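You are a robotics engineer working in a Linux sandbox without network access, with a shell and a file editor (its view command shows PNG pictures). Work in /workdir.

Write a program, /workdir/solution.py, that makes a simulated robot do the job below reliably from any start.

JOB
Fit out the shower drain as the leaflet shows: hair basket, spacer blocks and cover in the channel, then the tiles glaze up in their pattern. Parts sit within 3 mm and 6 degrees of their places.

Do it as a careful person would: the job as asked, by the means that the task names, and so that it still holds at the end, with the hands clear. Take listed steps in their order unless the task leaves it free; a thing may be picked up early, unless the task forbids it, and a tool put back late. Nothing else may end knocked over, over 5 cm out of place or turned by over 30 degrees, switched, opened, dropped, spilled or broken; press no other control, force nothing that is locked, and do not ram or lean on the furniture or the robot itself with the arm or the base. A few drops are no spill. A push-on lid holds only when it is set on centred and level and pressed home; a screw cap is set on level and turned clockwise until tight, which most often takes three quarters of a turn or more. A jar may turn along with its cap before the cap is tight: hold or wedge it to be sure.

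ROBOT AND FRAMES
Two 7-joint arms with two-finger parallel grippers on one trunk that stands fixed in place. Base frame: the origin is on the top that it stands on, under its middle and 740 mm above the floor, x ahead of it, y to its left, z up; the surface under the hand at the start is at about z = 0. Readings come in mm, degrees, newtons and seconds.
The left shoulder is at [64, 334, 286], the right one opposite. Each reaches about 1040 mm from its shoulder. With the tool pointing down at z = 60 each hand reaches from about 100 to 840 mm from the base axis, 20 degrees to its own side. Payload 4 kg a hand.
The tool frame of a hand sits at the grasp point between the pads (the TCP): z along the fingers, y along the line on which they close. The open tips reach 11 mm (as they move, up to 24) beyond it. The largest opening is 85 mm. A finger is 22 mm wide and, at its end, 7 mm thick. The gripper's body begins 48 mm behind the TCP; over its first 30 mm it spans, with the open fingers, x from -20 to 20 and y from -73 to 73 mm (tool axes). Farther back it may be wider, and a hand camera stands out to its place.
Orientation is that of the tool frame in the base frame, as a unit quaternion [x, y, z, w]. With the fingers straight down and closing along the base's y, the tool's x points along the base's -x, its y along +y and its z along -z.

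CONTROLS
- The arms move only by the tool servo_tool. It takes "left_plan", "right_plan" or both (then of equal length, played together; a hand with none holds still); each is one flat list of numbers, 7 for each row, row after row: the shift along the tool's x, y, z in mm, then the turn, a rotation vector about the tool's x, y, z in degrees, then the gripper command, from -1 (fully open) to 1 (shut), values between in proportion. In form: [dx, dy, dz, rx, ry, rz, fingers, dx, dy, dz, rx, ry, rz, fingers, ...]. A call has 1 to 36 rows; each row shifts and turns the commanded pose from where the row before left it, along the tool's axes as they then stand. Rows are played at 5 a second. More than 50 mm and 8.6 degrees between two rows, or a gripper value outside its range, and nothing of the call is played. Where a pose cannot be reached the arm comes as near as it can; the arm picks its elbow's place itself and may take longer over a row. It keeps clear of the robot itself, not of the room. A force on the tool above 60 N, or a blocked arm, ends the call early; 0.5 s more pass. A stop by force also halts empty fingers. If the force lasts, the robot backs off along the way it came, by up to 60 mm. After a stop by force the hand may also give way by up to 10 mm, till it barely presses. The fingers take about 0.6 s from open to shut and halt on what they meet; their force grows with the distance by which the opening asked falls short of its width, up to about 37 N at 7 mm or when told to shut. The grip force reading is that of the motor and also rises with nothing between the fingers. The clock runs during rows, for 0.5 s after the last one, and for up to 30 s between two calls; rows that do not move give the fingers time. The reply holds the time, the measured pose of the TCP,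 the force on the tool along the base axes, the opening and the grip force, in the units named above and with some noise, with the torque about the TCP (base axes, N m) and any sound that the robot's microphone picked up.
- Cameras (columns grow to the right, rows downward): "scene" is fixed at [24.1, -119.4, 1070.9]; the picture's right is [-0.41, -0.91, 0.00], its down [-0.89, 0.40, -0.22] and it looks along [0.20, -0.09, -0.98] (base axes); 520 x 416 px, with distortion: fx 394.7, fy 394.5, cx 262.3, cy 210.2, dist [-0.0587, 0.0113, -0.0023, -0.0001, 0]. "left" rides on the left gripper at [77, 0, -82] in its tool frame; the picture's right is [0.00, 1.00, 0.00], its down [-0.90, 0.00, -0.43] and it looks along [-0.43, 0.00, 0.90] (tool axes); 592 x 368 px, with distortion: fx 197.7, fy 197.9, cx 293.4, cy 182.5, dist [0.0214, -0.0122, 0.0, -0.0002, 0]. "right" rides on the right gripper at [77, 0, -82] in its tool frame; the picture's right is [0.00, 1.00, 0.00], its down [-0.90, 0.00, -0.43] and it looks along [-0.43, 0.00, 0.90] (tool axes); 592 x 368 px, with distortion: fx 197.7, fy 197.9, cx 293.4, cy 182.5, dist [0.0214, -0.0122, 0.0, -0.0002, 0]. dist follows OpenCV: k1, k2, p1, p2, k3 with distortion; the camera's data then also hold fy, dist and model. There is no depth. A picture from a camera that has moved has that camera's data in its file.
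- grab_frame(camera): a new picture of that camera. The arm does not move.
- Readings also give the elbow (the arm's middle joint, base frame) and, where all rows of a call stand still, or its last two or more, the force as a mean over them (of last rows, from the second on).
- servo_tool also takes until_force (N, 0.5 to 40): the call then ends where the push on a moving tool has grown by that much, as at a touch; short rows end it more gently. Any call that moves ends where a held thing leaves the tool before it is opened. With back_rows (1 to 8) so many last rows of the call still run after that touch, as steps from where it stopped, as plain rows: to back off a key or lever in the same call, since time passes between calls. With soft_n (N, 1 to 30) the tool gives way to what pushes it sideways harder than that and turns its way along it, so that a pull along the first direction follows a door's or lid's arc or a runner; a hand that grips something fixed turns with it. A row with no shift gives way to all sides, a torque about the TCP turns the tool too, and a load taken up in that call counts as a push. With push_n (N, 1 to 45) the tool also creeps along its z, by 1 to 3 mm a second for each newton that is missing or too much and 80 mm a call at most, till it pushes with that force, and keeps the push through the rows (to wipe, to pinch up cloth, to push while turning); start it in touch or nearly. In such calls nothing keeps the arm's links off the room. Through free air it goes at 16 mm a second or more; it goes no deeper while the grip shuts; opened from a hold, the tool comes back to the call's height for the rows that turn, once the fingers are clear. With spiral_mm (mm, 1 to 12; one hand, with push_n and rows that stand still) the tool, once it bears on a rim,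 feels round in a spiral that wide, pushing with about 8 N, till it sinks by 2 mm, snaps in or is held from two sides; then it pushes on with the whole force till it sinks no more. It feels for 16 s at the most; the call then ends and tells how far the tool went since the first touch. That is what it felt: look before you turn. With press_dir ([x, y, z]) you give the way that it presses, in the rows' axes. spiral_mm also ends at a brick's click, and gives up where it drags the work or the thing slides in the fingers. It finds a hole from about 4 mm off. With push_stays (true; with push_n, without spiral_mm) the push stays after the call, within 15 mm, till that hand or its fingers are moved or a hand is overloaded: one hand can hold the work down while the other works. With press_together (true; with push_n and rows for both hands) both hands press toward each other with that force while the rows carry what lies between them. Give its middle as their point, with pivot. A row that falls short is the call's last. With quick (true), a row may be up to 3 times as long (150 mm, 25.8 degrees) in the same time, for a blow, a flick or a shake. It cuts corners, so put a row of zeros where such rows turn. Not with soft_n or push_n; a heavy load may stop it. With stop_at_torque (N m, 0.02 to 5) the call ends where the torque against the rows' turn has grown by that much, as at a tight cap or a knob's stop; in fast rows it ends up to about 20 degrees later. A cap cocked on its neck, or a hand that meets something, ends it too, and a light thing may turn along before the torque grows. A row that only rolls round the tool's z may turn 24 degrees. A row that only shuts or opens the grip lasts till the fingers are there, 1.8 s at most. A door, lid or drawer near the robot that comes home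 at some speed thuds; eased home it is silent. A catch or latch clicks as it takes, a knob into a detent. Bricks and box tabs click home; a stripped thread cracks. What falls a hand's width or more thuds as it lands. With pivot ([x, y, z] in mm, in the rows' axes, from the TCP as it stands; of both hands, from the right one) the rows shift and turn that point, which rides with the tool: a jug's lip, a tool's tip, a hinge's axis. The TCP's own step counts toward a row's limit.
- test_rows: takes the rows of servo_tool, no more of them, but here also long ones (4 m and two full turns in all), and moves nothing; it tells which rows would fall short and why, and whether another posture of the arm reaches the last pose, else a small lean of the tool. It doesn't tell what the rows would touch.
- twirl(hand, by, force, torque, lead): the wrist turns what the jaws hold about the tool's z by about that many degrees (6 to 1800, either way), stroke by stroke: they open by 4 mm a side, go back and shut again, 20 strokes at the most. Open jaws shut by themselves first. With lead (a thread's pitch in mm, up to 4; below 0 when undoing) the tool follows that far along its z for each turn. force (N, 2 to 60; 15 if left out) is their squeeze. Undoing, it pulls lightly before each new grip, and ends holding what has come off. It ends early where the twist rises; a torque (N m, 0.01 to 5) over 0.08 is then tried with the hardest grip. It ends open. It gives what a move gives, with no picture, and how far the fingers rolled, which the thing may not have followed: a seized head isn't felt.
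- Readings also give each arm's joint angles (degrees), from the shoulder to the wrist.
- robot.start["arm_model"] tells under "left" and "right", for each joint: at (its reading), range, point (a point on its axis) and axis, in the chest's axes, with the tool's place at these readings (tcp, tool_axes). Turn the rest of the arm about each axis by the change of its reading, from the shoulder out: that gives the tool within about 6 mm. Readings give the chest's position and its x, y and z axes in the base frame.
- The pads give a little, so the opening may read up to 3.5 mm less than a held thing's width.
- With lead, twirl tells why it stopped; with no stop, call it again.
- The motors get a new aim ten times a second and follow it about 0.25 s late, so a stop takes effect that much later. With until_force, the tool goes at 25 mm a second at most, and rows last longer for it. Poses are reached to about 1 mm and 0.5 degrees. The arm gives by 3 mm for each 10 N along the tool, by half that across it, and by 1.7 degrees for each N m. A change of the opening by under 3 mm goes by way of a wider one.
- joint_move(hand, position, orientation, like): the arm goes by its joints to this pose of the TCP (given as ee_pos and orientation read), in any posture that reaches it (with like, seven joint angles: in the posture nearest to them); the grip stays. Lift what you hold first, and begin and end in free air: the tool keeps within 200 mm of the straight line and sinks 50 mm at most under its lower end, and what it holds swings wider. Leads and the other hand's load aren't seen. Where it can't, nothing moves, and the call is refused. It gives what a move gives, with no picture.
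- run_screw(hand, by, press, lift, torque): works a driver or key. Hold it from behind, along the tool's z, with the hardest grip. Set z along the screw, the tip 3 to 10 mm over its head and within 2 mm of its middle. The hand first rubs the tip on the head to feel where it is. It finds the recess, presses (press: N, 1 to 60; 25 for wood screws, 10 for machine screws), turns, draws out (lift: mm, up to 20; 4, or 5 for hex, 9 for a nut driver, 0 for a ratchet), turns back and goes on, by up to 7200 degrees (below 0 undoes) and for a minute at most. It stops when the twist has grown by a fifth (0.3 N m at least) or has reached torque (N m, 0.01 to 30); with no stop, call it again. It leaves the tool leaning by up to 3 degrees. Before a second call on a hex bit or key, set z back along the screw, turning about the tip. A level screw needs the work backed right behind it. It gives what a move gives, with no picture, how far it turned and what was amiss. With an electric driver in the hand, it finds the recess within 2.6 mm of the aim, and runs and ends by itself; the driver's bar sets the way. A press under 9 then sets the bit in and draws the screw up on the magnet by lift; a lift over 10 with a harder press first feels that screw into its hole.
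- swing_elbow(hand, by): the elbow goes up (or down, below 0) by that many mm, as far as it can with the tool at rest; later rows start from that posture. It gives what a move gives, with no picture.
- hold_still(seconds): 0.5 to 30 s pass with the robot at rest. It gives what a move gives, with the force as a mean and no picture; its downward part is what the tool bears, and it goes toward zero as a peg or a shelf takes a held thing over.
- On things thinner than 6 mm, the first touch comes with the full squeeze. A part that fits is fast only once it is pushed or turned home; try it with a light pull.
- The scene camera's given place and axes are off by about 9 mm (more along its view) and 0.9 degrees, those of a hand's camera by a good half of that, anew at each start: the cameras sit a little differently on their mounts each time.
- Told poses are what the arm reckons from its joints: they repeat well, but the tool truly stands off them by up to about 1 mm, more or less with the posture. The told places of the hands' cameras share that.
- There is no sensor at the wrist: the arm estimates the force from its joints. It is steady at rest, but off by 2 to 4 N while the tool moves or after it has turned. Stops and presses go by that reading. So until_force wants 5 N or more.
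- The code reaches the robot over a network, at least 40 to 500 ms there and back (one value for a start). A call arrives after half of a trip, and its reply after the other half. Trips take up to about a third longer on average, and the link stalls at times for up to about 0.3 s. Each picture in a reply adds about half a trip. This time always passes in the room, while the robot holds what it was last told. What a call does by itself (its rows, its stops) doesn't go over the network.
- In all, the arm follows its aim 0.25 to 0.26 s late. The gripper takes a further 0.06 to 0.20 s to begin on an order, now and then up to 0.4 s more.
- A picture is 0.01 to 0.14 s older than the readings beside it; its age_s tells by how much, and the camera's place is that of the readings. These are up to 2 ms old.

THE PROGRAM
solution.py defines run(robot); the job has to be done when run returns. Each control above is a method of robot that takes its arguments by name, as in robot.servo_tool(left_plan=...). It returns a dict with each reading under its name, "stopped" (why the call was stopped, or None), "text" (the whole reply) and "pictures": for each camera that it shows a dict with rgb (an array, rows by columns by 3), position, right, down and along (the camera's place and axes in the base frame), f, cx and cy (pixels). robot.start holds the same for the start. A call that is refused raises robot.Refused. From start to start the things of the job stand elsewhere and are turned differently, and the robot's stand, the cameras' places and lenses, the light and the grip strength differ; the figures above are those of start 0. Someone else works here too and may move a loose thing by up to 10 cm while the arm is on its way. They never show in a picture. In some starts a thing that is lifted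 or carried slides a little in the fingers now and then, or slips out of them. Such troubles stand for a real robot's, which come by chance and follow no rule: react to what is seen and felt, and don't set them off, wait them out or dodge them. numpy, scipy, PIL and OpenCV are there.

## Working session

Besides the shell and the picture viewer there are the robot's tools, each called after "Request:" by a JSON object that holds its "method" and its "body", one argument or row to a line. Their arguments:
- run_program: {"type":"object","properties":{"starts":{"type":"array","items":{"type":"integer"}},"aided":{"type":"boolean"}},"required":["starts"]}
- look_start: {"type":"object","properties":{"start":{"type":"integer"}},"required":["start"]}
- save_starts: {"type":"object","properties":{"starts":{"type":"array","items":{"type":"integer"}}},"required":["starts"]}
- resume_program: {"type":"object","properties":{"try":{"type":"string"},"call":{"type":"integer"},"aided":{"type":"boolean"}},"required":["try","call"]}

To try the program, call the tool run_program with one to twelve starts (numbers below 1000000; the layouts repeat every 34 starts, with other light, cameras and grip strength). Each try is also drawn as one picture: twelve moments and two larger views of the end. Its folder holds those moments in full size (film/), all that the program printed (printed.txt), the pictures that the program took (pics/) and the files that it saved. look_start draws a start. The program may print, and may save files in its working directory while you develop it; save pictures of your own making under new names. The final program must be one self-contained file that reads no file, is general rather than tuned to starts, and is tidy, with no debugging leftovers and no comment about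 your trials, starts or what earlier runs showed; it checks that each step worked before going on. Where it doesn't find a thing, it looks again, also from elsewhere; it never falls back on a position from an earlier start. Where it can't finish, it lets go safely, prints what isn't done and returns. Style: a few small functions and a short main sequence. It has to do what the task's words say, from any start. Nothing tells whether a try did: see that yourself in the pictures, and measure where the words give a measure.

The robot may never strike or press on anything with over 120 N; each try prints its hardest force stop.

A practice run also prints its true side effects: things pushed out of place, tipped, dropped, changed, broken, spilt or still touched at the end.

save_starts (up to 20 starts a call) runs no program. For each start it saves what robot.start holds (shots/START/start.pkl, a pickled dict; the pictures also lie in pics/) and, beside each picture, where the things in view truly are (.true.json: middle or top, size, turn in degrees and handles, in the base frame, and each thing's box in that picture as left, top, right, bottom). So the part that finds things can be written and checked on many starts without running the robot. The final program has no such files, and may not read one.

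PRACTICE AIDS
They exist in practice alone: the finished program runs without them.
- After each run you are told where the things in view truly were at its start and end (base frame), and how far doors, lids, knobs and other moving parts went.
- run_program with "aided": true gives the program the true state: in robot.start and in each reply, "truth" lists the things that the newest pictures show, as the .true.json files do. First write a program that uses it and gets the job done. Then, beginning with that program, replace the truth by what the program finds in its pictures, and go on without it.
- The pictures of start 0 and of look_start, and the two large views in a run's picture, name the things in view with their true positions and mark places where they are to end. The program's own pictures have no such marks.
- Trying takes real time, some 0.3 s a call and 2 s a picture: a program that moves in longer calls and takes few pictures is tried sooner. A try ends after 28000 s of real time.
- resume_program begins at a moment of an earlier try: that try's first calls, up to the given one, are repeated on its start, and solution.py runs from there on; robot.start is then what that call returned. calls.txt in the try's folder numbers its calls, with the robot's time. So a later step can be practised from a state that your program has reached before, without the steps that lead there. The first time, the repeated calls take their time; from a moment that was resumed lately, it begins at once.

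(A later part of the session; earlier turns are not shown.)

View /workdir/dev/v.png

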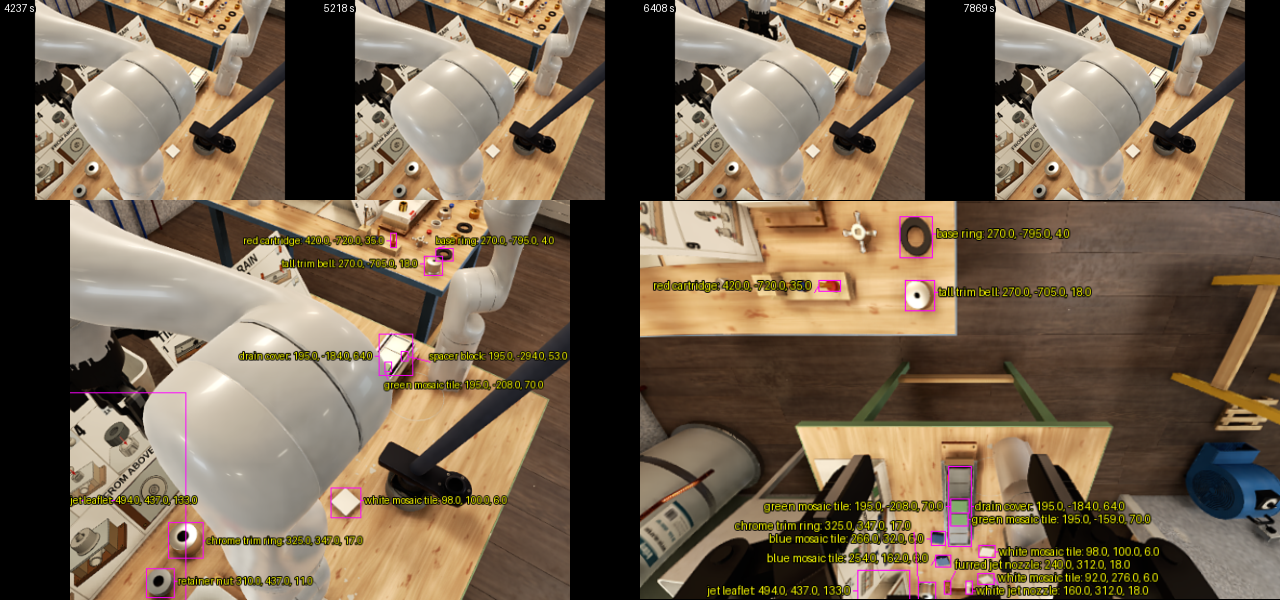

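```bash
cd /workdir; ls dev dev/src; wc -l dev/src/*.py; cat dev/build.sh; cat dev/src/h_act.py
```

```text
dev:
a.png
b.png
ba1.py
ba2.py
base.py
build.sh
c.png
cam.py
held.pkl
load.py
m0.png
m18.png
m27.png
m9.png
meas.py
meas2.py
meas3.py
montage.py
mount10.pkl
mount14.pkl
mount3.pkl
mount31.pkl
off3.npy
sets.pkl
show.py
solution_009.py
solution_011.py
solution_021.py
solution_025.py
src
src_012
src_016
src_017
src_018
src_020
src_021
t1.py
t10.py
t11.py
t12.py
t13.py
t14.py
t15.py
t16.py
t17.py
t18.py
t19.py
t2.py
t20.py
t21.py
t22.py
t23.py
t24.py
t25.py
t26.py
t27.py
t28.py
t29.py
t3.py
t30.py
t31.py
t32.py
t33.py
t34.py
t35.py
t36.py
t37.py
t38.py
t39.py
t4.py
t40.py
t41.py
t42.py
t43.py
t44.py
t45.py
t46.py
t47.py
t48.py
t49.py
t5.py
t50.py
t51.py
t52.py
t53.py
t54.py
t55.py
t56.py
t57.py
t58.py
t59.py
t6.py
t7.py
t8.py
t9.py
tail_debug.py
tail_drop.py
tail_drop2.py
tail_drop3.py
tail_survey.py
tail_three.py
tail_x1.py
tail_x2.py
tkin.py
v.png
v1.png
v2.png
view.py
views3.pkl

dev/src:
a_geom.py
b_arm.py
c_route.py
d_view.py
e_model.py
ee_calib.py
f_scene.py
g_plan.py
h_act.py
  109 dev/src/a_geom.py
  177 dev/src/b_arm.py
   50 dev/src/c_route.py
  100 dev/src/d_view.py
  279 dev/src/e_model.py
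   57 dev/src/ee_calib.py
  149 dev/src/f_scene.py
  192 dev/src/g_plan.py
  408 dev/src/h_act.py
 1521 total
#!/bin/bash
cd /workdir; cat dev/src/*.py "$@" > solution.py; python3 -c "import ast;ast.parse(open('solution.py').read())"; wc -l solution.py


# ---------------------------------------------------------------- looking closely

@dataclass
class Step:
    """A part, the thing that it goes on, and its pose on that."""
    part: Thing
    base: Thing
    seat: np.ndarray
    tolerance: float = 4.5      # a part in a hole, on pins or in a cell cannot be far off
    felt: bool = False          # whether the part was felt to go right down

    def __post_init__(self):
        self.kind = self.part.kind

    @property
    def target(self):
        return self.base.pose @ self.seat

    @property
    def done(self):
        error = inv(self.target) @ self.part.pose
        swing = 120 * abs(error[1, 0]) if self.part.kind is COVER else 0
        return self.felt and np.linalg.norm(error[:3, 3]) + swing < self.tolerance


def recognise(scene, thing, views, spread):
    """Correct a thing's pose by a narrow or a wide fit; tell whether the pictures bear it out."""
    kind, screens = thing.shape, scene.solids(thing)
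    poses = [fit(kind, thing.pose, views, widen * spread, screens) for widen in (1, 2.5)]
    beliefs = [belief(kind, pose, views, screens, groups=1) for pose in poses]
    best = np.argmax(np.multiply(beliefs, [match(kind, pose, views, screens) for pose in poses]))
    if beliefs[best] > POSSIBLE:
        thing.pose = poses[best]
    return beliefs[best] > POSSIBLE


def look_round(scene, centre, sides, distances, hands=tuple(SIDE)):
    """Pictures of a place from several sides."""
    yaw, tilt, distance = np.reshape(np.meshgrid(np.arange(0, 360, 30), (0, -20, 20), distances),
                                     (3, -1))
    tools = shift(*centre) @ pointing_down(yaw, tilt) @ shift(-30, 0, -distance)
    solids = scene.tall() + [box(2000, 2000, -100, LOW_THINGS + 10)]
    costs = np.array([awkwardness(scene, hand, tools[None], WIDE_OPEN, solids) for hand in hands])
    costs += abs(tilt) / 20 + distance / 200
    views = []
    for _ in range(sides):
        hand, k = np.unravel_index(costs.argmin(), costs.shape)
        arm = scene.arms[hands[hand]]
        if costs.min() < np.inf and scene.park(scene.arms[other(arm.hand)]):
            arm.fingers(WIDE_OPEN)
            if scene.move(arm, tools[k]):
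                views.append(scene.look(arm))
        alike = np.cos(np.radians(yaw - yaw[k]))
        costs += 2 * alike + 100 * (alike > 0.4)
        costs[hand] -= 1
    return views


def gauge(scene, thing, hand):
    """Measure the channel or cover at both ends; the hands' reckonings differ a little."""
    views = []
    for side in (1, -1):
        places = apply(thing.pose, [(side * x, 0, thing.kind.level) for x in (120, 80, 40, 0)])
        looks = (look_round(scene, place, 2, (80, 130), [hand]) for place in places)
        views += next(filter(None, looks), [])
    if not recognise(scene, thing, views, thing.kind.spread(1.5)):
        raise Trouble(f'the {thing.name} is not where it was')
    thing.gauged[hand] = thing.pose
    return views


def could_be(scene, thing, part):
    colours = (part.colour, BARE) if thing.kind is TILE else (part.colour,)
    return thing.colour in colours and stands_free(scene, thing)


def sightings(scene, step, views, area):
    """What the views show that may be a lost part: on the table, astray or in its seat."""
    twins = [solid for twin in scene.every(step.kind, step.part.colour) for solid in twin.solids]
    for view in views:
        view.uncover(scene.tall() + twins)
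    corners = scene.every(CHANNEL)[0].points[:, :2]
    on_channel = np.c_[corners.min(0) - 30, corners.max(0) + 30].ravel()
    found, things = [rated(scene, step.kind, step.target, views, step.kind.spread(1.5))], []
    for kind in (SPACER, SPACER_ON_SIDE) if step.kind is SPACER else (step.kind,):
        found += candidates(scene, kind, views, area, kind.spread(2))
        for place, z in [(area, 6)] + [(on_channel, z) for z in (46, 55, 65, 75)]:
            found += candidates(scene, kind, views, place, kind.spread(3, 4, 3), z, most=5)
    for sure, thing in sorted(found, key=lambda entry: -entry[0]):
        new = all(apart(thing.pose, each.pose) > 15 for each in things if each.kind is thing.kind)
        if sure > POSSIBLE and new and could_be(scene, thing, step.part):
            things.append(thing)
    return things


def confirm(scene, part, sighting, views):
    """Look closely whether a sighting is the part; if so, note just how it lies."""
    kind, screens = sighting.kind, scene.solids()
    close = look_round(scene, apply(sighting.pose, [(0, 0, kind.level)])[0], 3, (90, 140))
    views = close + views[:3]
    free = fit(kind, sighting.pose, views, kind.spread(2, 4, 6), screens)
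    pose = fit(kind, flat(*free[:2, 3], 0, yaw_of(free)), views, kind.spread(1.5), screens)
    free = fit(kind, free, views, kind.spread(1, 2, 2), screens)
    if match(kind, pose, views, screens) < 0.97 * match(kind, free, views, screens):
        pose = free
    thing = Thing(kind, pose, colour_of(kind, pose, views, screens))
    sure = min(belief(kind, pose, views, screens), belief(kind, pose, close, screens, groups=1))
    if sure > SURE and could_be(scene, thing, part):
        part.pose, part.kind = pose, TILE_GLAZE_DOWN if thing.colour == BARE else kind
        return True
    return False


def searches(scene, part):
    """Pictures and the area to search in them: round the last known place, then everywhere."""
    views = look_round(scene, (*part.pose[:2, 3], 30), 3, (170, 250))
    yield views, area_round(part.pose, 230)
    for offset in OFFSETS[:2]:
        yield views + overview(scene, offset), REACH


def find_again(scene, step):
    """Find a part that was moved, slipped out or did not go where it should."""
    part = step.part
    part.gauged.clear()
    scene.things.remove(part)
    found = any(confirm(scene, part, sighting, views) for views, area in searches(scene, part)
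                for sighting in sightings(scene, step, views, area)[:3])
    scene.things.append(part)
    if not found:
        raise Trouble(f'the {part.name} is nowhere to be seen')


# ---------------------------------------------------------------- handling the parts

NUDGES = [(0, 0), (1.2, 0), (-1.2, 0), (0, 1.2), (0, -1.2),
          (1.3, 1.3), (-1.3, -1.3), (1.3, -1.3), (-1.3, 1.3), (2.4, 0), (-2.4, 0)]
# The depth of each part's seat, and how far short of its floor the hand may stop.
ENTRY = {BASKET: (34, 7), SPACER: (10, 4), COVER: (2, 7), TILE: (4.4, 2.15)}
SLIDE = 1.8         # the least slide in the fingers that the camera tells


def holding(arm, way):
    return way.width - 5 < arm.opening < way.width + 4


def meets(arm, goal, pace):
    """Go down to a pose; tell whether something is in the way, as a second short step bears out."""
    opening = arm.opening
    for _ in range(5):
        if arm.steer(goal, pace, until_force=5):
            return False
        touch = arm.tool
        if arm.opening > opening - 3:
            arm.slide(shift(z=-2.5) @ touch, 1.3, until_force=5)
        if arm.tool[2, 3] > touch[2, 3] - 1.1:
            break
    return True


def withdraw(arm, way):
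    """Lift the hand clear of all that lies about."""
    tips = arm.tool @ shift(z=tip_reach(arm.opening))
    arm.slide(way.lift(max(HOVER_Z + 6 - tips[2, 3], 1)) @ arm.tool, 15)


def approach(scene, arm, part, way):
    """Come down to just over a part, and look at it twice on the way."""
    part.pose = way.start
    arm.fingers(way.width and way.width + PLAY)
    scene.travel(arm, way.lift(headroom(part.pose)) @ part.pose @ way.hold)
    for height in (22, 9):
        view = scene.look(arm)
        hidden = any(solid.hides(view.camera[:3, 3], part.points).mean() > 0.3 for solid in POST)
        if not (hidden or recognise(scene, part, [view], part.kind.close_spread(1.5))):
            raise Trouble(f'the {part.name} is not where it was')
        if not arm.steer(way.lift(height) @ part.pose @ way.hold, 5, until_force=10):
            raise Trouble(f'the way down to the {part.name} is blocked')


def drag(scene, arm, step, way):
    """Press on a part with the shut fingers and slide it along the table."""
    part, stroke = step.part, way.goal @ inv(way.start)
    approach(scene, arm, part, way)
    arm.steer(way.lift(-3) @ part.pose @ way.hold, 2, until_force=5)
    arm.slide(stroke @ arm.tool, 4, push_n=7, press_dir=(-arm.tool[2, :3]).tolist())
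    part.pose = stroke @ part.pose
    withdraw(arm, way)
    if not recognise(scene, part, [scene.look(arm)], part.kind.spread(4)):
        raise Trouble(f'the {part.name} did not follow the fingers')


def close_on(arm, part, way):
    arm.fingers(way.width - 10)
    if not holding(arm, way):
        arm.fingers(way.width + PLAY)
        raise Trouble(f'the {part.name} is not in the fingers')


def take_hold(scene, arm, part, way):
    """Grip a part where it lies; gives its pose in the tool's frame."""
    approach(scene, arm, part, way)
    grip = part.pose @ way.hold
    if not arm.steer(grip, 3, until_force=7):
        if arm.tool[2, 3] > grip[2, 3] + 4:
            raise Trouble(f'the fingers do not get round the {part.name}')
        arm.slide(shift(z=1) @ arm.tool)
    close_on(arm, part, way)
    return inv(way.hold) @ from_steps(way.slack * to_steps(way.hold @ inv(arm.tool) @ part.pose))


def check_grip(scene, arm, part, way):
    """The held part's pose in the tool's frame as the camera shows it, apart from its height."""
    views, spread = [scene.look(arm)], part.kind.close_spread(0.5) * way.slack
    seen = fit(part.shape, part.pose, views, spread + (0, 0, SLIDE, 0, 0, 0))
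    if seen[2, 3] > part.pose[2, 3] - SLIDE:
        seen = fit(part.shape, part.pose, views, spread)
    return inv(arm.tool) @ shift(z=part.pose[2, 3] - seen[2, 3]) @ seen


def hover(scene, arm, part, way, in_hand, goal):
    """Lift a held part and carry it to over a pose; tell whether it came there."""
    arm.slide(shift(z=headroom(arm.tool @ in_hand)) @ arm.tool, 12)
    arrived = holding(arm, way) and scene.move(
        arm, shift(z=headroom(goal)) @ goal @ inv(in_hand), replace(part, pose=arm.tool @ in_hand))
    part.pose = arm.tool @ in_hand
    return arrived and holding(arm, way)


def lower(arm, pose, entry):
    """Lower the tool gently to a pose; tell how far above it the tool was held up."""
    for height, pace in ((entry + 10, 4), (entry + 1.5, 2), (-6, 1.3)):
        if meets(arm, shift(z=height) @ pose, pace):
            break
    return arm.tool[2, 3] - pose[2, 3]


def feel_home(arm, step, way, goal, in_hand):
    """Lower a held part at places round its goal till it goes in; tell whether it did.

    It is in when it comes low enough or, should it have slid in the fingers, when it comes much
    lower at one place than at another.
    """
    (entry, short), heights = ENTRY[step.part.kind] if way.final else (6, 8), {}
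    for nudge in NUDGES:
        if heights and np.ptp(list(heights.values())) > entry / 2:
            nudge = min(heights, key=heights.get)
        heights[nudge] = held_up = lower(arm, goal @ shift(*nudge) @ inv(in_hand), entry)
        if not holding(arm, way):
            break
        if held_up < max(short, max(heights.values()) - entry / 2):
            return True
        if step.base.kind is COVER:
            step.base.gauged.clear()    # a tile that bears on it may push it along
        arm.slide(shift(z=max(entry + 10 - held_up, 4)) @ arm.tool, 4)
    return False


def put_down(scene, arm, step, way, in_hand):
    """Bring a held part over its goal and feel it down into place; tell whether that worked."""
    part, base = step.part, step.base
    seat = inv(base.pose) @ way.goal
    base.pose = base.gauged.get(arm.hand, base.pose)
    goal = base.pose @ seat
    if not hover(scene, arm, part, way, in_hand, goal):
        return False
    in_hand = check_grip(scene, arm, part, way)
    seated = feel_home(arm, step, way, goal, in_hand)
    held = arm.tool @ in_hand
    part.pose = flat(*held[:2, 3], goal[2, 3], yaw_of(held))
    return seated


def let_go(arm, way, rise=25):
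    """Ease off, open the fingers a little and rise."""
    arm.slide(arm.tool)
    arm.fingers(way.width + 8)
    arm.slide(shift(z=rise) @ arm.tool, 6)


def put_back(scene, arm, part, way, in_hand, origin):
    """Set a held part down where it was taken from."""
    hover(scene, arm, part, way, in_hand, origin)
    if holding(arm, way):
        lower(arm, shift(z=origin[2, 3] - part.pose[2, 3]) @ arm.tool, 0)
        let_go(arm, way)


def carry_over(scene, arm, step, way):
    """Take a part to the way's goal; if it will not go there, put it back."""
    part = step.part
    in_hand = take_hold(scene, arm, part, way)
    origin, step.felt = part.pose, False
    part.gauged.clear()
    if not put_down(scene, arm, step, way, in_hand):
        if holding(arm, way):
            put_back(scene, arm, part, way, in_hand, origin)
        raise Trouble(f'the {part.name} did not go into its place')
    let_go(arm, way)
    step.felt = way.final
    if not recognise(scene, part, [scene.look(arm)], part.kind.close_spread(0.7)):
        raise Trouble(f'the {part.name} is not seen where it was put')


def turn_over(scene, arm, step, way):
    """Right a part by quarter turns, taking a new grip between them."""
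    part, heights = step.part, step.part.kind.rolls

    def roll(tools):
        if not all(arm.slide(part.pose @ tool, 8, until_force=15) for tool in tools):
            let_go(arm, way, 0)
            raise Trouble(f'the {part.name} did not roll over')

    take_hold(scene, arm, part, way)
    for k in range(1, len(heights)):
        if k > 1:
            roll(rolling(part.kind, heights[k - 1])[::-1])
            close_on(arm, part, way)
        roll(rolling(part.kind, max(heights) + 10))
        lower(arm, part.pose @ rolling(part.kind, heights[k])[-1], 0)
        let_go(arm, way, 0)
    withdraw(arm, way)
    find_again(scene, step)


# ---------------------------------------------------------------- the job

def leaflet_steps(scene):
    """The steps in the leaflet's order."""
    channel, cover = scene.every(CHANNEL)[0], scene.every(COVER)[0]
    steps = [Step(scene.every(BASKET)[0], channel, shift(z=BASKET_Z))]
    steps += [Step(spacer, channel, flat(side * PIN_X, 0, FLOOR_Z, 90))
              for spacer, side in zip(scene.every(SPACER, 'orange'), (1, -1))]
    steps += [Step(cover, channel, shift(z=COVER_Z), tolerance=1.1)]
    steps += [Step(tile, cover, shift(side * (rank + 0.5) * CELL_PITCH, 0, CELL_FLOOR))
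              for rank, colour in enumerate(PATTERN)
              for tile, side in zip(scene.every(TILE, colour), (1, -1))]
    return steps


def advance(scene, step, way):
    """Carry out one planned move of a part."""
    arm = scene.arms[way.hand]
    try:
        {'drag': drag, 'turn over': turn_over}.get(way.action, carry_over)(scene, arm, step, way)
    finally:
        withdraw(arm, way)
    if way.final and step.part.kind is COVER:
        gauge(scene, step.part, way.hand)
        step.tolerance += 0.3


def fit_in(scene, step):
    """Bring a part to its seat, whatever it takes in grips, drags and fresh looks."""
    doubt = 0
    for _ in range(24):
        if step.done:
            return
        try:
            way = plan(scene, step.part, step.target, doubt)
            ungauged = [thing for thing in (step.base, step.part) if way.final
                        and thing.kind in (CHANNEL, COVER) and way.hand not in thing.gauged]
            for thing in ungauged:
                gauge(scene, thing, way.hand)
            if not ungauged:
                advance(scene, step, way)
        except Trouble:
            doubt += 1
            find_again(scene, step)
    if not step.done:
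        raise Trouble(f'the {step.part.name} does not sit in its place')


def inspect(scene, steps):
    """Look over the tiled cover and set right what is amiss, till a look finds nothing."""
    cover, *tiling = [step for step in steps if step.kind in (COVER, TILE)]
    hand, cover.tolerance = max(cover.base.gauged), 2.2
    for _ in range(4):
        views = gauge(scene, cover.part, hand)
        cover.base.pose = cover.base.gauged[hand]
        for step in tiling:
            if not recognise(scene, step.part, views, TILE.spread(1)):
                find_again(scene, step)
        amiss = [step for step in tiling + [cover] if not step.done]
        if not amiss:
            return
        for step in amiss:
            fit_in(scene, step)
    raise Trouble('the tiled cover does not stay in its place')


def run(robot):
    scene, steps = Scene(robot), []
    try:
        survey(scene)
        steps = leaflet_steps(scene)
        for step in steps:
            fit_in(scene, step)
            if step.part.kind is TILE:
                step.base.tiled.append(step.seat)
        inspect(scene, steps)
    except Trouble as trouble:
        undone = ', '.join(step.part.name for step in steps if not step.felt) or 'the check'
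        print(f'Stopped: {trouble}. Not done: {undone if steps else "the whole job"}.')
    for arm in scene.arms.values():
        scene.park(arm)
```

```bash
cd /workdir; cat dev/src/g_plan.py
```

```text
# ---------------------------------------------------------------- choosing how to move a part

TILTS = np.array([0, -10, 10, -17, 17, -24, 24, -31, 31, -38, 38])
TILT_COST = (TILTS / np.where(TILTS < 0, 25, 21)) ** 2
RELAY_COST, DRAG_COST, PLAY, HOVER_Z = 3.0, 4.0, 10.0, 100.0


@dataclass
class Way:
    """One hand's way of taking a part from one pose to another."""
    action: str                 # 'seat', 'set down', 'drag' or 'turn over'
    cost: float
    hand: str
    width: float
    hold: np.ndarray            # the tool in the part's frame
    start: np.ndarray
    goal: np.ndarray
    up: tuple = UP              # the line along which the hand comes and goes

    @property
    def final(self):
        return self.action == 'seat'

    def lift(self, height):
        return shift(*np.multiply(self.up, height))

    @property
    def slack(self):
        """Ones for the shifts and the turn that the fingers leave free, in the part's axes."""
        closing = np.round(abs(self.hold[:3, 1]))
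        return np.r_[1 - closing, closing]


def on_table(pose):
    return abs(pose[2, 3]) < 2


def headroom(pose):
    """The height that lifts a part over all that lies about."""
    return max(HOVER_Z - pose[2, 3], 35)


def awkwardness(scene, hand, tools, opening, solids):
    """A cost for each path of tool poses (first axis), infinite where the arm cannot take it."""
    q, room = inverse(hand, tools)
    room = room.min(0)
    parked = robot_solids(other(hand), inverse(other(hand), PARK[other(hand)])[0])
    gap = np.zeros(room.shape)
    gap[room > 2] = clearance(hand, q[:, room > 2], hand_balls(opening),
                              parked + solids).min((0, -1))
    cost = 3 / room.clip(2) + 8 / (gap.clip(0) + 1) + abs(q[0, ..., 6]) / 400
    for posture in scene.unreached[hand]:
        cost += 12 * np.exp(-np.linalg.norm(q - posture, axis=-1).min(0) / 15)
    return np.where(gap > 1, cost, np.inf)


def holds(grip, width, turns):
    """Tool poses in a part's frame, for each tilt about the closing line and each turn."""
    slope = np.sin(np.radians(TILTS))[:, None]
    return (turn('z', turns) @ grip @ shift(14 * slope, 0, 11 * abs(slope))
            @ pointing_down(0, TILTS[:, None]) @ shift(z=-tip_reach(width)))


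def efforts(scene, part, pose, turns):
    """Cost of holding a part at a pose, by grip, hand, tilt and turn."""
    path = shift(z=np.linspace(0, headroom(pose), 5))[:, None, None] @ pose
    solids = scene.around(part, pose)
    return TILT_COST[:, None] / 2 + [
        [awkwardness(scene, hand, path @ holds(grip, width, turns), width + PLAY, solids)
         for hand in SIDE] for grip, width in part.kind.grips]


def room_for(scene, part, pose):
    """The gaps between a part at a pose and each solid."""
    solids = POST + scene.solids(part) + [arm_solids(hand, np.zeros(7))[0] for hand in SIDE]
    points = Thing(part.kind, pose).points
    return np.array([solid.distance(points).min() for solid in solids])


def free_spots(scene, part):
    """Poses on the table at which a part can be set down for a change of grip."""
    yaws = np.arange(0, max(part.kind.symmetry, 1), 45)
    poses = [flat(x, y, 0, yaw) for x, y in scene.spots for yaw in yaws]
    return [pose for pose in poses if room_for(scene, part, pose).min() > 22]


def carry(action, kind, start, here, turns, goal, there, seats):
    """The easiest way between two poses with these efforts; a long part is best not swung round."""
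    swing = 1 - np.cos(np.radians(yaw_of(inv(start) @ goal) + seats - turns[:, None]))
    costs = here[..., None] + there[..., None, :] + swing * (kind.radius / 150) ** 2
    grip, hand, tilt, taken, put = np.unravel_index(costs.argmin(), costs.shape)
    place, width = kind.grips[grip]
    return Way(action, costs.min(), list(SIDE)[hand], width, holds(place, width, [0])[tilt, 0],
               start @ turn('z', turns[taken]), goal @ turn('z', seats[put]))


def rolling(kind, height):
    """Tool poses that roll a part by a quarter turn, with its middle at a height over its place."""
    corner_clear = (9.3 - min(kind.rolls)) * np.sqrt(2)
    return (shift(z=height) @ pointing_down(0, np.linspace(-45, 45, 7))
            @ shift(z=-tip_reach(kind.grips[0][1]) - corner_clear))


def turning(scene, part, pose, random):
    """The easiest way to right a part where it lies."""
    kind, width, solids = part.kind, part.kind.grips[0][1], scene.around(part, pose)
    starts = pose @ turn('z', np.arange(0, 360, kind.symmetry))
    path = np.concatenate([rolling(kind, height)[::3] for height in (*kind.rolls[:2], HOVER_Z)])
    costs = [awkwardness(scene, hand, starts @ path[:, None], width + PLAY, solids)
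             for hand in SIDE] + random((2, len(starts))) + (0 if on_table(pose) else np.inf)
    hand, k = np.unravel_index(costs.argmin(), costs.shape)
    return Way('turn over', costs.min(), list(SIDE)[hand], width, path[0], starts[k], starts[k])


def touches(part):
    """Poses of a shut hand whose lowest corner is on the part, and lines to come along."""
    lean, toward, spin = np.reshape(np.meshgrid(np.arange(0, 50, 8), np.arange(0, 360, 30),
                                                np.arange(0, 360, 30)), (3, -1))
    axes = pointing_down(toward, lean) @ turn('z', spin + toward)
    corner = np.clip(-8 * axes[:, 2, :2], -1, 1) * (11, 7)
    tools = shift(*apply(part.pose, [part.kind.touch])[0]) @ axes @ shift(*-corner.T, -tip_reach(0))
    ups = np.r_[np.tile(UP, (len(tools), 1)), axes[:, :3, 2] / axes[:, 2:3, 2]]
    return np.r_[tools, tools], ups, np.r_[lean, lean + 1]


def drags(scene, part, onward, random):
    """Ways to slide a part to where it is easier to grip; `onward` rates such a pose."""
    goals, needed = [], np.minimum(4, room_for(scene, part, part.pose) - 0.5)
    for heading in np.radians(np.arange(0, 360, 30)):
        for length in (20, 40, 60, 90, 120, 150):
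            step = shift(length * np.cos(heading), length * np.sin(heading))
            goal = step @ part.pose
            room = room_for(scene, part, goal)
            if any(room < needed):
                break
            if np.linalg.norm(scene.spots - goal[:2, 3], axis=1).min() < 50:
                goals.append((onward(goal) + length / 60 + 10 / (room.min().clip(0) + 3), step))
    goals = sorted((goal for goal in goals if goal[0] < np.inf), key=lambda goal: goal[0])[:12]
    tools, ups, leans = touches(part)
    rise = shift(*np.moveaxis(np.multiply.outer(np.linspace(0, HOVER_Z, 7), ups), -1, 0)) @ tools
    solids = scene.around(part, part.pose)
    for hand in SIDE if goals else ():
        start = awkwardness(scene, hand, rise, 0, solids) + (leans / 25) ** 2 + random(len(tools))
        best = np.argsort(start)[:60]
        for rest, step in goals if start.min() < np.inf else ():
            across = from_steps(np.outer((0.25, 0.5, 0.75), to_steps(step)))[:, None] @ tools[best]
            path = np.r_[across, step @ rise[:, best]]
            costs = start[best] + awkwardness(scene, hand, path, 0, solids)
            k = best[costs.argmin()]
            yield Way('drag', DRAG_COST + costs.min() / 2 + rest, hand, 0,
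                      inv(part.pose) @ tools[k], part.pose, step @ part.pose, ups[k])


def plan(scene, part, target, doubt):
    """A part's next move: to its target, or first to a new grip, out of a corner or right way up.

    `doubt` shuffles the choice, so that a step that failed is tried in another way.
    """
    kind, generator = part.kind, np.random.default_rng(doubt)
    turns = np.arange(0, 360, kind.symmetry or 30)
    seats = turns[::2] if kind is TILE else turns

    def random(shape):
        return min(doubt, 3) * generator.random(shape)

    def finish(pose, costs):
        if kind.rolls:
            return turning(scene, part, pose, random)
        return carry('seat', kind, pose, costs, turns, target, there, seats)

    def onward(pose):
        costs = efforts(scene, part, pose, turns)
        return min(finish(pose, costs).cost, costs.min() + RELAY_COST + 2)

    here, there = efforts(scene, part, part.pose, turns), efforts(scene, part, target, seats)
    here += random(here.shape) / 2 + random(len(turns))
    there += random(there.shape) / 2 + 1.5 * TILT_COST[:, None]
    there[1:] = np.inf
    best = finish(part.pose, here)
    for spot in free_spots(scene, part) if best.cost > here.min() + RELAY_COST else ():
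        between = efforts(scene, part, spot, turns)
        way = carry('set down', kind, part.pose, here, turns, spot, between, turns)
        way.cost += (finish(spot, between).cost + RELAY_COST + apart(spot, target) / 1000
                     + random(None))
        best = min(best, way, key=lambda way: way.cost)
    if kind.touch and on_table(part.pose) and best.cost > min(there.min(), 5) + DRAG_COST + 2:
        best = min([best, *drags(scene, part, onward, random)], key=lambda way: way.cost)
    if np.isinf(best.cost):
        raise Trouble(f'no hand can bring the {part.name}')
    return best
```

```bash
cd /workdir; cat dev/src/a_geom.py dev/src/b_arm.py dev/src/c_route.py
```

```text
"""Fit out a tile-in shower drain: hair basket, spacer blocks, cover, then the tiles.

Lengths are in mm and angles in degrees; a pose is a 4 x 4 matrix in the base frame.
"""
from copy import copy
from dataclasses import dataclass, field, replace

import cv2
import numpy as np
from scipy import ndimage
from scipy.optimize import least_squares
from scipy.spatial.transform import Rotation


class Trouble(Exception):
    """A step did not work out."""


# ---------------------------------------------------------------- poses and solids

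def shift(x=0.0, y=0.0, z=0.0):
    offset = np.stack(np.broadcast_arrays(x, y, z), -1)
    pose = np.tile(np.eye(4), offset.shape[:-1] + (1, 1))
    pose[..., :3, 3] = offset
    return pose


def turn(axis, angle):
    angle = np.radians(angle)
    i, j = {'x': (1, 2), 'y': (2, 0), 'z': (0, 1)}[axis]
    pose = np.tile(np.eye(4), np.shape(angle) + (1, 1))
    pose[..., i, i] = pose[..., j, j] = np.cos(angle)
    pose[..., j, i], pose[..., i, j] = np.sin(angle), -np.sin(angle)
    return pose


def flat(x, y, z=0.0, yaw=0.0):
    return shift(x, y, z) @ turn('z', yaw)


def pointing_down(yaw=0.0, tilt=0.0):
    """Tool axes; the camera is on the side opposite to yaw, and a tilt lowers it."""
    return turn('z', yaw) @ turn('y', 180.0 - np.asarray(tilt))


def from_steps(steps):
    """Poses from shifts and rotation vectors."""
    steps = np.asarray(steps, float)
    pose = shift(steps[..., 0], steps[..., 1], steps[..., 2])
    pose[..., :3, :3] = Rotation.from_rotvec(steps[..., 3:].copy(), degrees=True).as_matrix()
    return pose


def to_steps(pose):
    return np.r_[pose[:3, 3], Rotation.from_matrix(pose[:3, :3]).as_rotvec(degrees=True)]


def inv(pose):
    return np.linalg.inv(pose)


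def apply(pose, points):
    return np.asarray(points) @ np.swapaxes(pose[..., :3, :3], -1, -2) + pose[..., None, :3, 3]


def yaw_of(pose):
    return np.degrees(np.arctan2(pose[..., 1, 0], pose[..., 0, 0]))


def apart(a, b):
    """Distance between two poses as seen from above."""
    return np.linalg.norm(a[..., :2, 3] - b[..., :2, 3], axis=-1)


@dataclass
class Solid:
    """A box, grown all round by a radius."""
    pose: np.ndarray
    half: tuple
    radius: float = 0.0

    def distance(self, points):
        over = np.abs((points - self.pose[:3, 3]) @ self.pose[:3, :3]) - self.half
        outside = np.sqrt((np.maximum(over, 0) ** 2).sum(-1))
        return outside + np.minimum(over.max(-1), 0) - self.radius

    def hides(self, eye, points):
        """Whether the solid stands between the eye and each of the points."""
        eye, points = apply(inv(self.pose), [eye]), apply(inv(self.pose), points)
        faces = np.multiply.outer((-1, 1), np.add(self.half, self.radius + 1))[:, None]
        shares = (faces - eye) / (points - eye + 1e-9)
        return shares.min(0).max(-1).clip(0) < shares.max(0).min(-1).clip(None, 0.98)


def box(half_x, half_y, bottom, top, x=0.0, y=0.0):
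    return Solid(shift(x, y, (bottom + top) / 2), (half_x, half_y, (top - bottom) / 2))


def grown(solids, margin):
    return [replace(solid, radius=solid.radius + margin) for solid in solids]


def rod(a, b, radius):
    a, b = np.asarray(a, float), np.asarray(b, float)
    pose = shift(*(a + b) / 2)
    pose[:3, :3] = Rotation.align_vectors(b - a, [0, 0, 1])[0].as_matrix()
    return Solid(pose, (0, 0, np.linalg.norm(b - a) / 2), radius)


# ---------------------------------------------------------------- the arms

SIDE = {'left': 1, 'right': -1}
BASE_X, BASE_Y, SHOULDER_Z = 60.0, 330.0, 285.7
UPPER_ARM, FOREARM, WRIST = 420.8, 314.4, 309.6
SHOULDER_OFFSET, ELBOW_OFFSET = 11.8, -12.8
JOINT_LOW = np.array([-175, -126, -175, 2, -175, -117, -175])
JOINT_HIGH = np.array([175, 126, 175, 145, 175, 117, 175])
WIDE_OPEN = 85.0
BERTH = 17.0        # the gap that the robot keeps to its own body
OPEN_TABLE = shift(280, -100, 170) @ pointing_down()
POST = [rod((0, 0, 0), (0, 0, 40), 44), Solid(shift(-12, 0, 92), (93, 27, 13)),
        rod((-72, 0, 90), (-72, 0, 100), 36), rod((0, 0, 100), (-240, 0, 1000), 21)]


def other(hand):
    return 'left' if hand == 'right' else 'right'


def tip_reach(opening):
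    """How far the finger tips stand out beyond the TCP."""
    return float(np.interp(opening, [0, 21, 43, 56, 70, 85], [24, 24, 22, 20, 16.4, 11]))


def forward(hand, q):
    """Shoulder, elbow and wrist points and the tool's pose for joint angles."""
    s, q = SIDE[hand], np.moveaxis(np.asarray(q, float), -1, 0)
    shoulder = (shift(BASE_X, s * BASE_Y, SHOULDER_Z) @ turn('z', -s * q[0])
                @ shift(y=s * SHOULDER_OFFSET))
    elbow = (shoulder @ turn('y', q[1]) @ turn('z', s * q[2])
             @ shift(0, s * ELBOW_OFFSET, UPPER_ARM))
    wrist = elbow @ turn('y', q[3]) @ shift(z=FOREARM)
    tool = (wrist @ turn('z', s * q[4]) @ turn('y', q[5]) @ turn('z', s * q[6] + 180)
            @ shift(z=WRIST))
    return shoulder[..., :3, 3], elbow[..., :3, 3], wrist[..., :3, 3], tool


def inverse(hand, tool):
    """Elbow-up joint angles for tool poses, and the degrees left to the nearest joint limit."""
    s = SIDE[hand]
    wrist = (tool @ shift(z=-WRIST))[..., :3, 3] - (BASE_X, s * BASE_Y, SHOULDER_Z)
    x, y, z = np.moveaxis(wrist, -1, 0)
    aside = s * (SHOULDER_OFFSET + ELBOW_OFFSET)
    out = np.sqrt(np.maximum(x * x + y * y - aside ** 2, 1))
    heading = np.degrees(np.arctan2(y, x) - np.arctan2(aside, out))
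    cosine = (out * out + z * z - UPPER_ARM ** 2 - FOREARM ** 2) / (2 * UPPER_ARM * FOREARM)
    bend = np.arccos(np.clip(cosine, -1, 1))
    lean = np.degrees(np.arctan2(out, z) - np.arctan2(FOREARM * np.sin(bend),
                                                      UPPER_ARM + FOREARM * np.cos(bend)))
    bend = np.degrees(bend)
    rest = turn('y', -lean - bend) @ turn('z', -heading) @ tool @ turn('z', 180)
    sign = np.where(rest[..., 0, 2] < 0, -1, 1)
    roll = np.degrees(np.arctan2(sign * rest[..., 1, 2], sign * rest[..., 0, 2]))
    pitch = sign * np.degrees(np.arccos(np.clip(rest[..., 2, 2], -1, 1)))
    spin = np.degrees(np.arctan2(sign * rest[..., 2, 1], -sign * rest[..., 2, 0]))
    q = np.stack([-s * heading, lean, 0 * lean, bend, s * roll, pitch, s * spin], -1)
    room = np.minimum(q - JOINT_LOW, JOINT_HIGH - q).min(-1)
    return q, np.minimum(room, bend - 15)


def hand_balls(opening):
    """Balls (x, y, z, radius) in the tool frame that fill the hand and its line of sight."""
    gap, tip = opening / 2, tip_reach(opening)
    knuckle = np.array([gap + 25.5, tip - 51])
    crank = np.array([55, -63.5]) + (np.sqrt(gap) * 1.1, -0.55 * gap)
    finger = [(x, gap + 3.5, tip - z, 3.5) for x in (-7.5, 0, 7.5) for z in (3.5, 10)]
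    finger += [(side * x, y, z, r) for side in (1, -1) for x, y, z, r in (
        (5, gap + 6, tip - 19, 6.5), (4, gap + 11, tip - 31, 9), (13, gap + 7.5, tip - 44.5, 7),
        *((7, *knuckle + t * (crank - knuckle), 6.5) for t in np.linspace(0, 1, 5)))]
    finger += [(0, 18, -68, 22), (0, 38, -85, 19), (82, 7, -100, 22), (45, 20, -205, 34)]
    body = [(0, 0, -112, 42), (-40, 0, -100, 20), (55, 0, -118, 14)]
    body += [(0, 0, z, 44) for z in (-155, -200, -250)]
    sight = [(60, 0, -60, 10), (42, 0, -36, 10)]
    return np.array(finger + [(x, -y, z, r) for x, y, z, r in finger] + body + sight, float)


def arm_solids(hand, q):
    """Base column, upper arm, forearm, wrist and gripper of an arm."""
    shoulder, elbow, wrist, tool = forward(hand, q)
    body, camera = apply(tool, [(0, 0, -20), (80, 0, -100)])
    return [rod((BASE_X, SIDE[hand] * BASE_Y, 0), (BASE_X, SIDE[hand] * BASE_Y, 260), 47),
            rod(shoulder, elbow, 56), rod(elbow, wrist, 50), rod(wrist, body, 70),
            rod(body, camera, 35)]


def robot_solids(hand, q):
    """The camera post and a resting arm, as the other arm has to keep clear of them."""
    return grown(POST[:-1], 3) + grown(POST[-1:] + arm_solids(hand, q), BERTH)


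def clearance(hand, q, balls, solids):
    """Distances from an arm and its hand's balls to its own base and to each solid (last axis)."""
    shoulder, elbow, wrist, tool = forward(hand, q)
    at_hand = apply(tool, balls[:, :3])
    links = [a + t * (b - a) for a, b in ((shoulder, elbow), (elbow, wrist))
             for t in (0.25, 0.5, 0.75, 1)]
    points = np.concatenate([at_hand, np.stack(links, -2)], -2)
    radii = np.r_[balls[:, 3], [50] * len(links)]
    column = arm_solids(hand, np.zeros(7))[0]
    gaps = [(column.distance(at_hand) - balls[:, 3]).min(-1) - BERTH]
    gaps += [(solid.distance(points) - radii).min(-1) for solid in solids]
    return np.stack(gaps, -1)


class Arm:
    """Commands and readings of one arm; `shared` holds the robot's latest reply."""

    def __init__(self, robot, hand, shared):
        self.robot, self.hand, self.shared = robot, hand, shared
        self.aim, self.asked = self.tool, WIDE_OPEN
        picture = shared['pictures'][hand]
        camera = shift(*picture['position'])
        axes = np.array([picture['right'], picture['down'], picture['along']], float).T
        camera[:3, :3] = Rotation.from_matrix(axes).as_matrix()
        self.mount = inv(self.tool) @ camera

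    def reading(self, name):
        return np.array(self.shared[f'{self.hand}_{name}'], float)

    @property
    def tool(self):
        pose = shift(*self.reading('ee_pos'))
        pose[:3, :3] = Rotation.from_quat(self.reading('orientation')).as_matrix()
        return pose

    @property
    def joints(self):
        return self.reading('joint angles')

    @property
    def opening(self):
        return float(self.reading('opening'))

    def call(self, control, aim, **arguments):
        """Run a control; tell whether the tool came to the aim."""
        try:
            self.shared.update(control(**arguments))
        except self.robot.Refused:
            return False
        miss = to_steps(inv(aim) @ self.tool)
        arrived = (not self.shared['stopped'] and np.linalg.norm(miss[:3]) < 3
                   and np.linalg.norm(miss[3:]) < 2)
        self.aim = aim if arrived else self.tool
        return arrived

    def rows(self, goal, pace):
        whole = to_steps(inv(self.aim) @ goal)
        count = int(min(34, 1 + max(np.linalg.norm(whole[:3]) / pace,
                                    np.linalg.norm(whole[3:]) / 5)))
        way = from_steps(np.linspace(0, 1, count + 1)[:, None] * whole)
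        fingers = 1 - 2 * self.asked / WIDE_OPEN
        return [float(value) for step in inv(way[:-1]) @ way[1:]
                for value in (*to_steps(step), fingers)]

    def slide(self, goal, pace=20.0, **guard):
        """Move the tool in a straight line, by `pace` a row."""
        plan = {f'{self.hand}_plan': self.rows(goal, pace)}
        return self.call(self.robot.servo_tool, goal, **plan, **guard)

    def steer(self, goal, pace=20.0, **guard):
        """Slide, allowing for most of the way by which the tool now stands off its aim."""
        offset = from_steps(0.7 * to_steps(inv(self.tool) @ self.aim))
        return self.slide(goal @ offset, pace, **guard)

    def fingers(self, opening):
        self.asked = float(np.clip(opening, 0, WIDE_OPEN))
        plan = {f'{self.hand}_plan': self.rows(self.aim, 1.0) * 3}
        self.call(self.robot.servo_tool, self.aim, **plan)

    def swing(self, q):
        """Move by the joints to a posture."""
        goal = forward(self.hand, q)[3]
        quaternion = Rotation.from_matrix(goal[:3, :3]).as_quat()
        return self.call(self.robot.joint_move, goal, hand=self.hand, like=q.tolist(),
                         position=goal[:3, 3].tolist(), orientation=quaternion.tolist())


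def sweep(a, b):
    """Postures along the joints' straight way, close enough to test for collisions."""
    count = 2 + int((np.abs(b - a) * (10, 10, 6, 9, 5, 6, 2.5)).max() / 12)
    return np.linspace(a, b, count)


def stopovers(hand, start, goal):
    """Postures round a way's ends, its middle and the open table, the nearest first."""
    anchors = np.r_[np.linspace(start, goal, 3), [inverse(hand, OPEN_TABLE)[0]]]
    anchors[3, 6] = anchors[1, 6]
    rise, reach, heading = np.reshape(np.meshgrid([0, 40, 100, 180, 260], [0, 70, 150],
                                                  np.arange(8) * np.pi / 4), (3, -1))
    order = [k for k in np.argsort(rise + 1.2 * reach) if reach[k] or not heading[k]]
    offsets = shift(reach * np.cos(heading), reach * np.sin(heading), rise)[order, None]
    postures, room = inverse(hand, offsets @ forward(hand, anchors)[3])
    return postures[room > 1]


def route(hand, start, goal, balls, solids):
    """Postures that lead to the goal clear of the solids, or None."""
    needed = np.minimum(12, clearance(hand, np.array([start, goal]), balls, solids).min(0) - 2)

    def clear(a, b):
        return (clearance(hand, sweep(a, b), balls, solids) >= needed).all()

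    def extend(ways, q):
        nearest = ways[:1] + sorted(ways[1:], key=lambda way: len(sweep(way[-1], q)))[:3]
        return next(([way + [q]] for way in nearest if clear(way[-1], q)), [])

    onward, backward = [[start]], [[goal]]
    for q in [goal, *stopovers(hand, start, goal)]:
        there, back = extend(onward, q), extend(backward, q)
        if there and back:
            return there[0][1:] + back[0][-2::-1]
        onward, backward = onward + there, backward + back
    return None


def follow(arm, postures):
    """Go through the postures in swings short enough to stay near their chords."""
    for goal in postures:
        start = arm.joints
        if np.abs(goal - start).max() < 1:
            continue
        count = 1 + int(abs(goal[0] + goal[2] - start[0] - start[2]) / 60)
        if not all(arm.swing(q) for q in np.linspace(start, goal, count + 1)[1:]):
            return False
    return True
```

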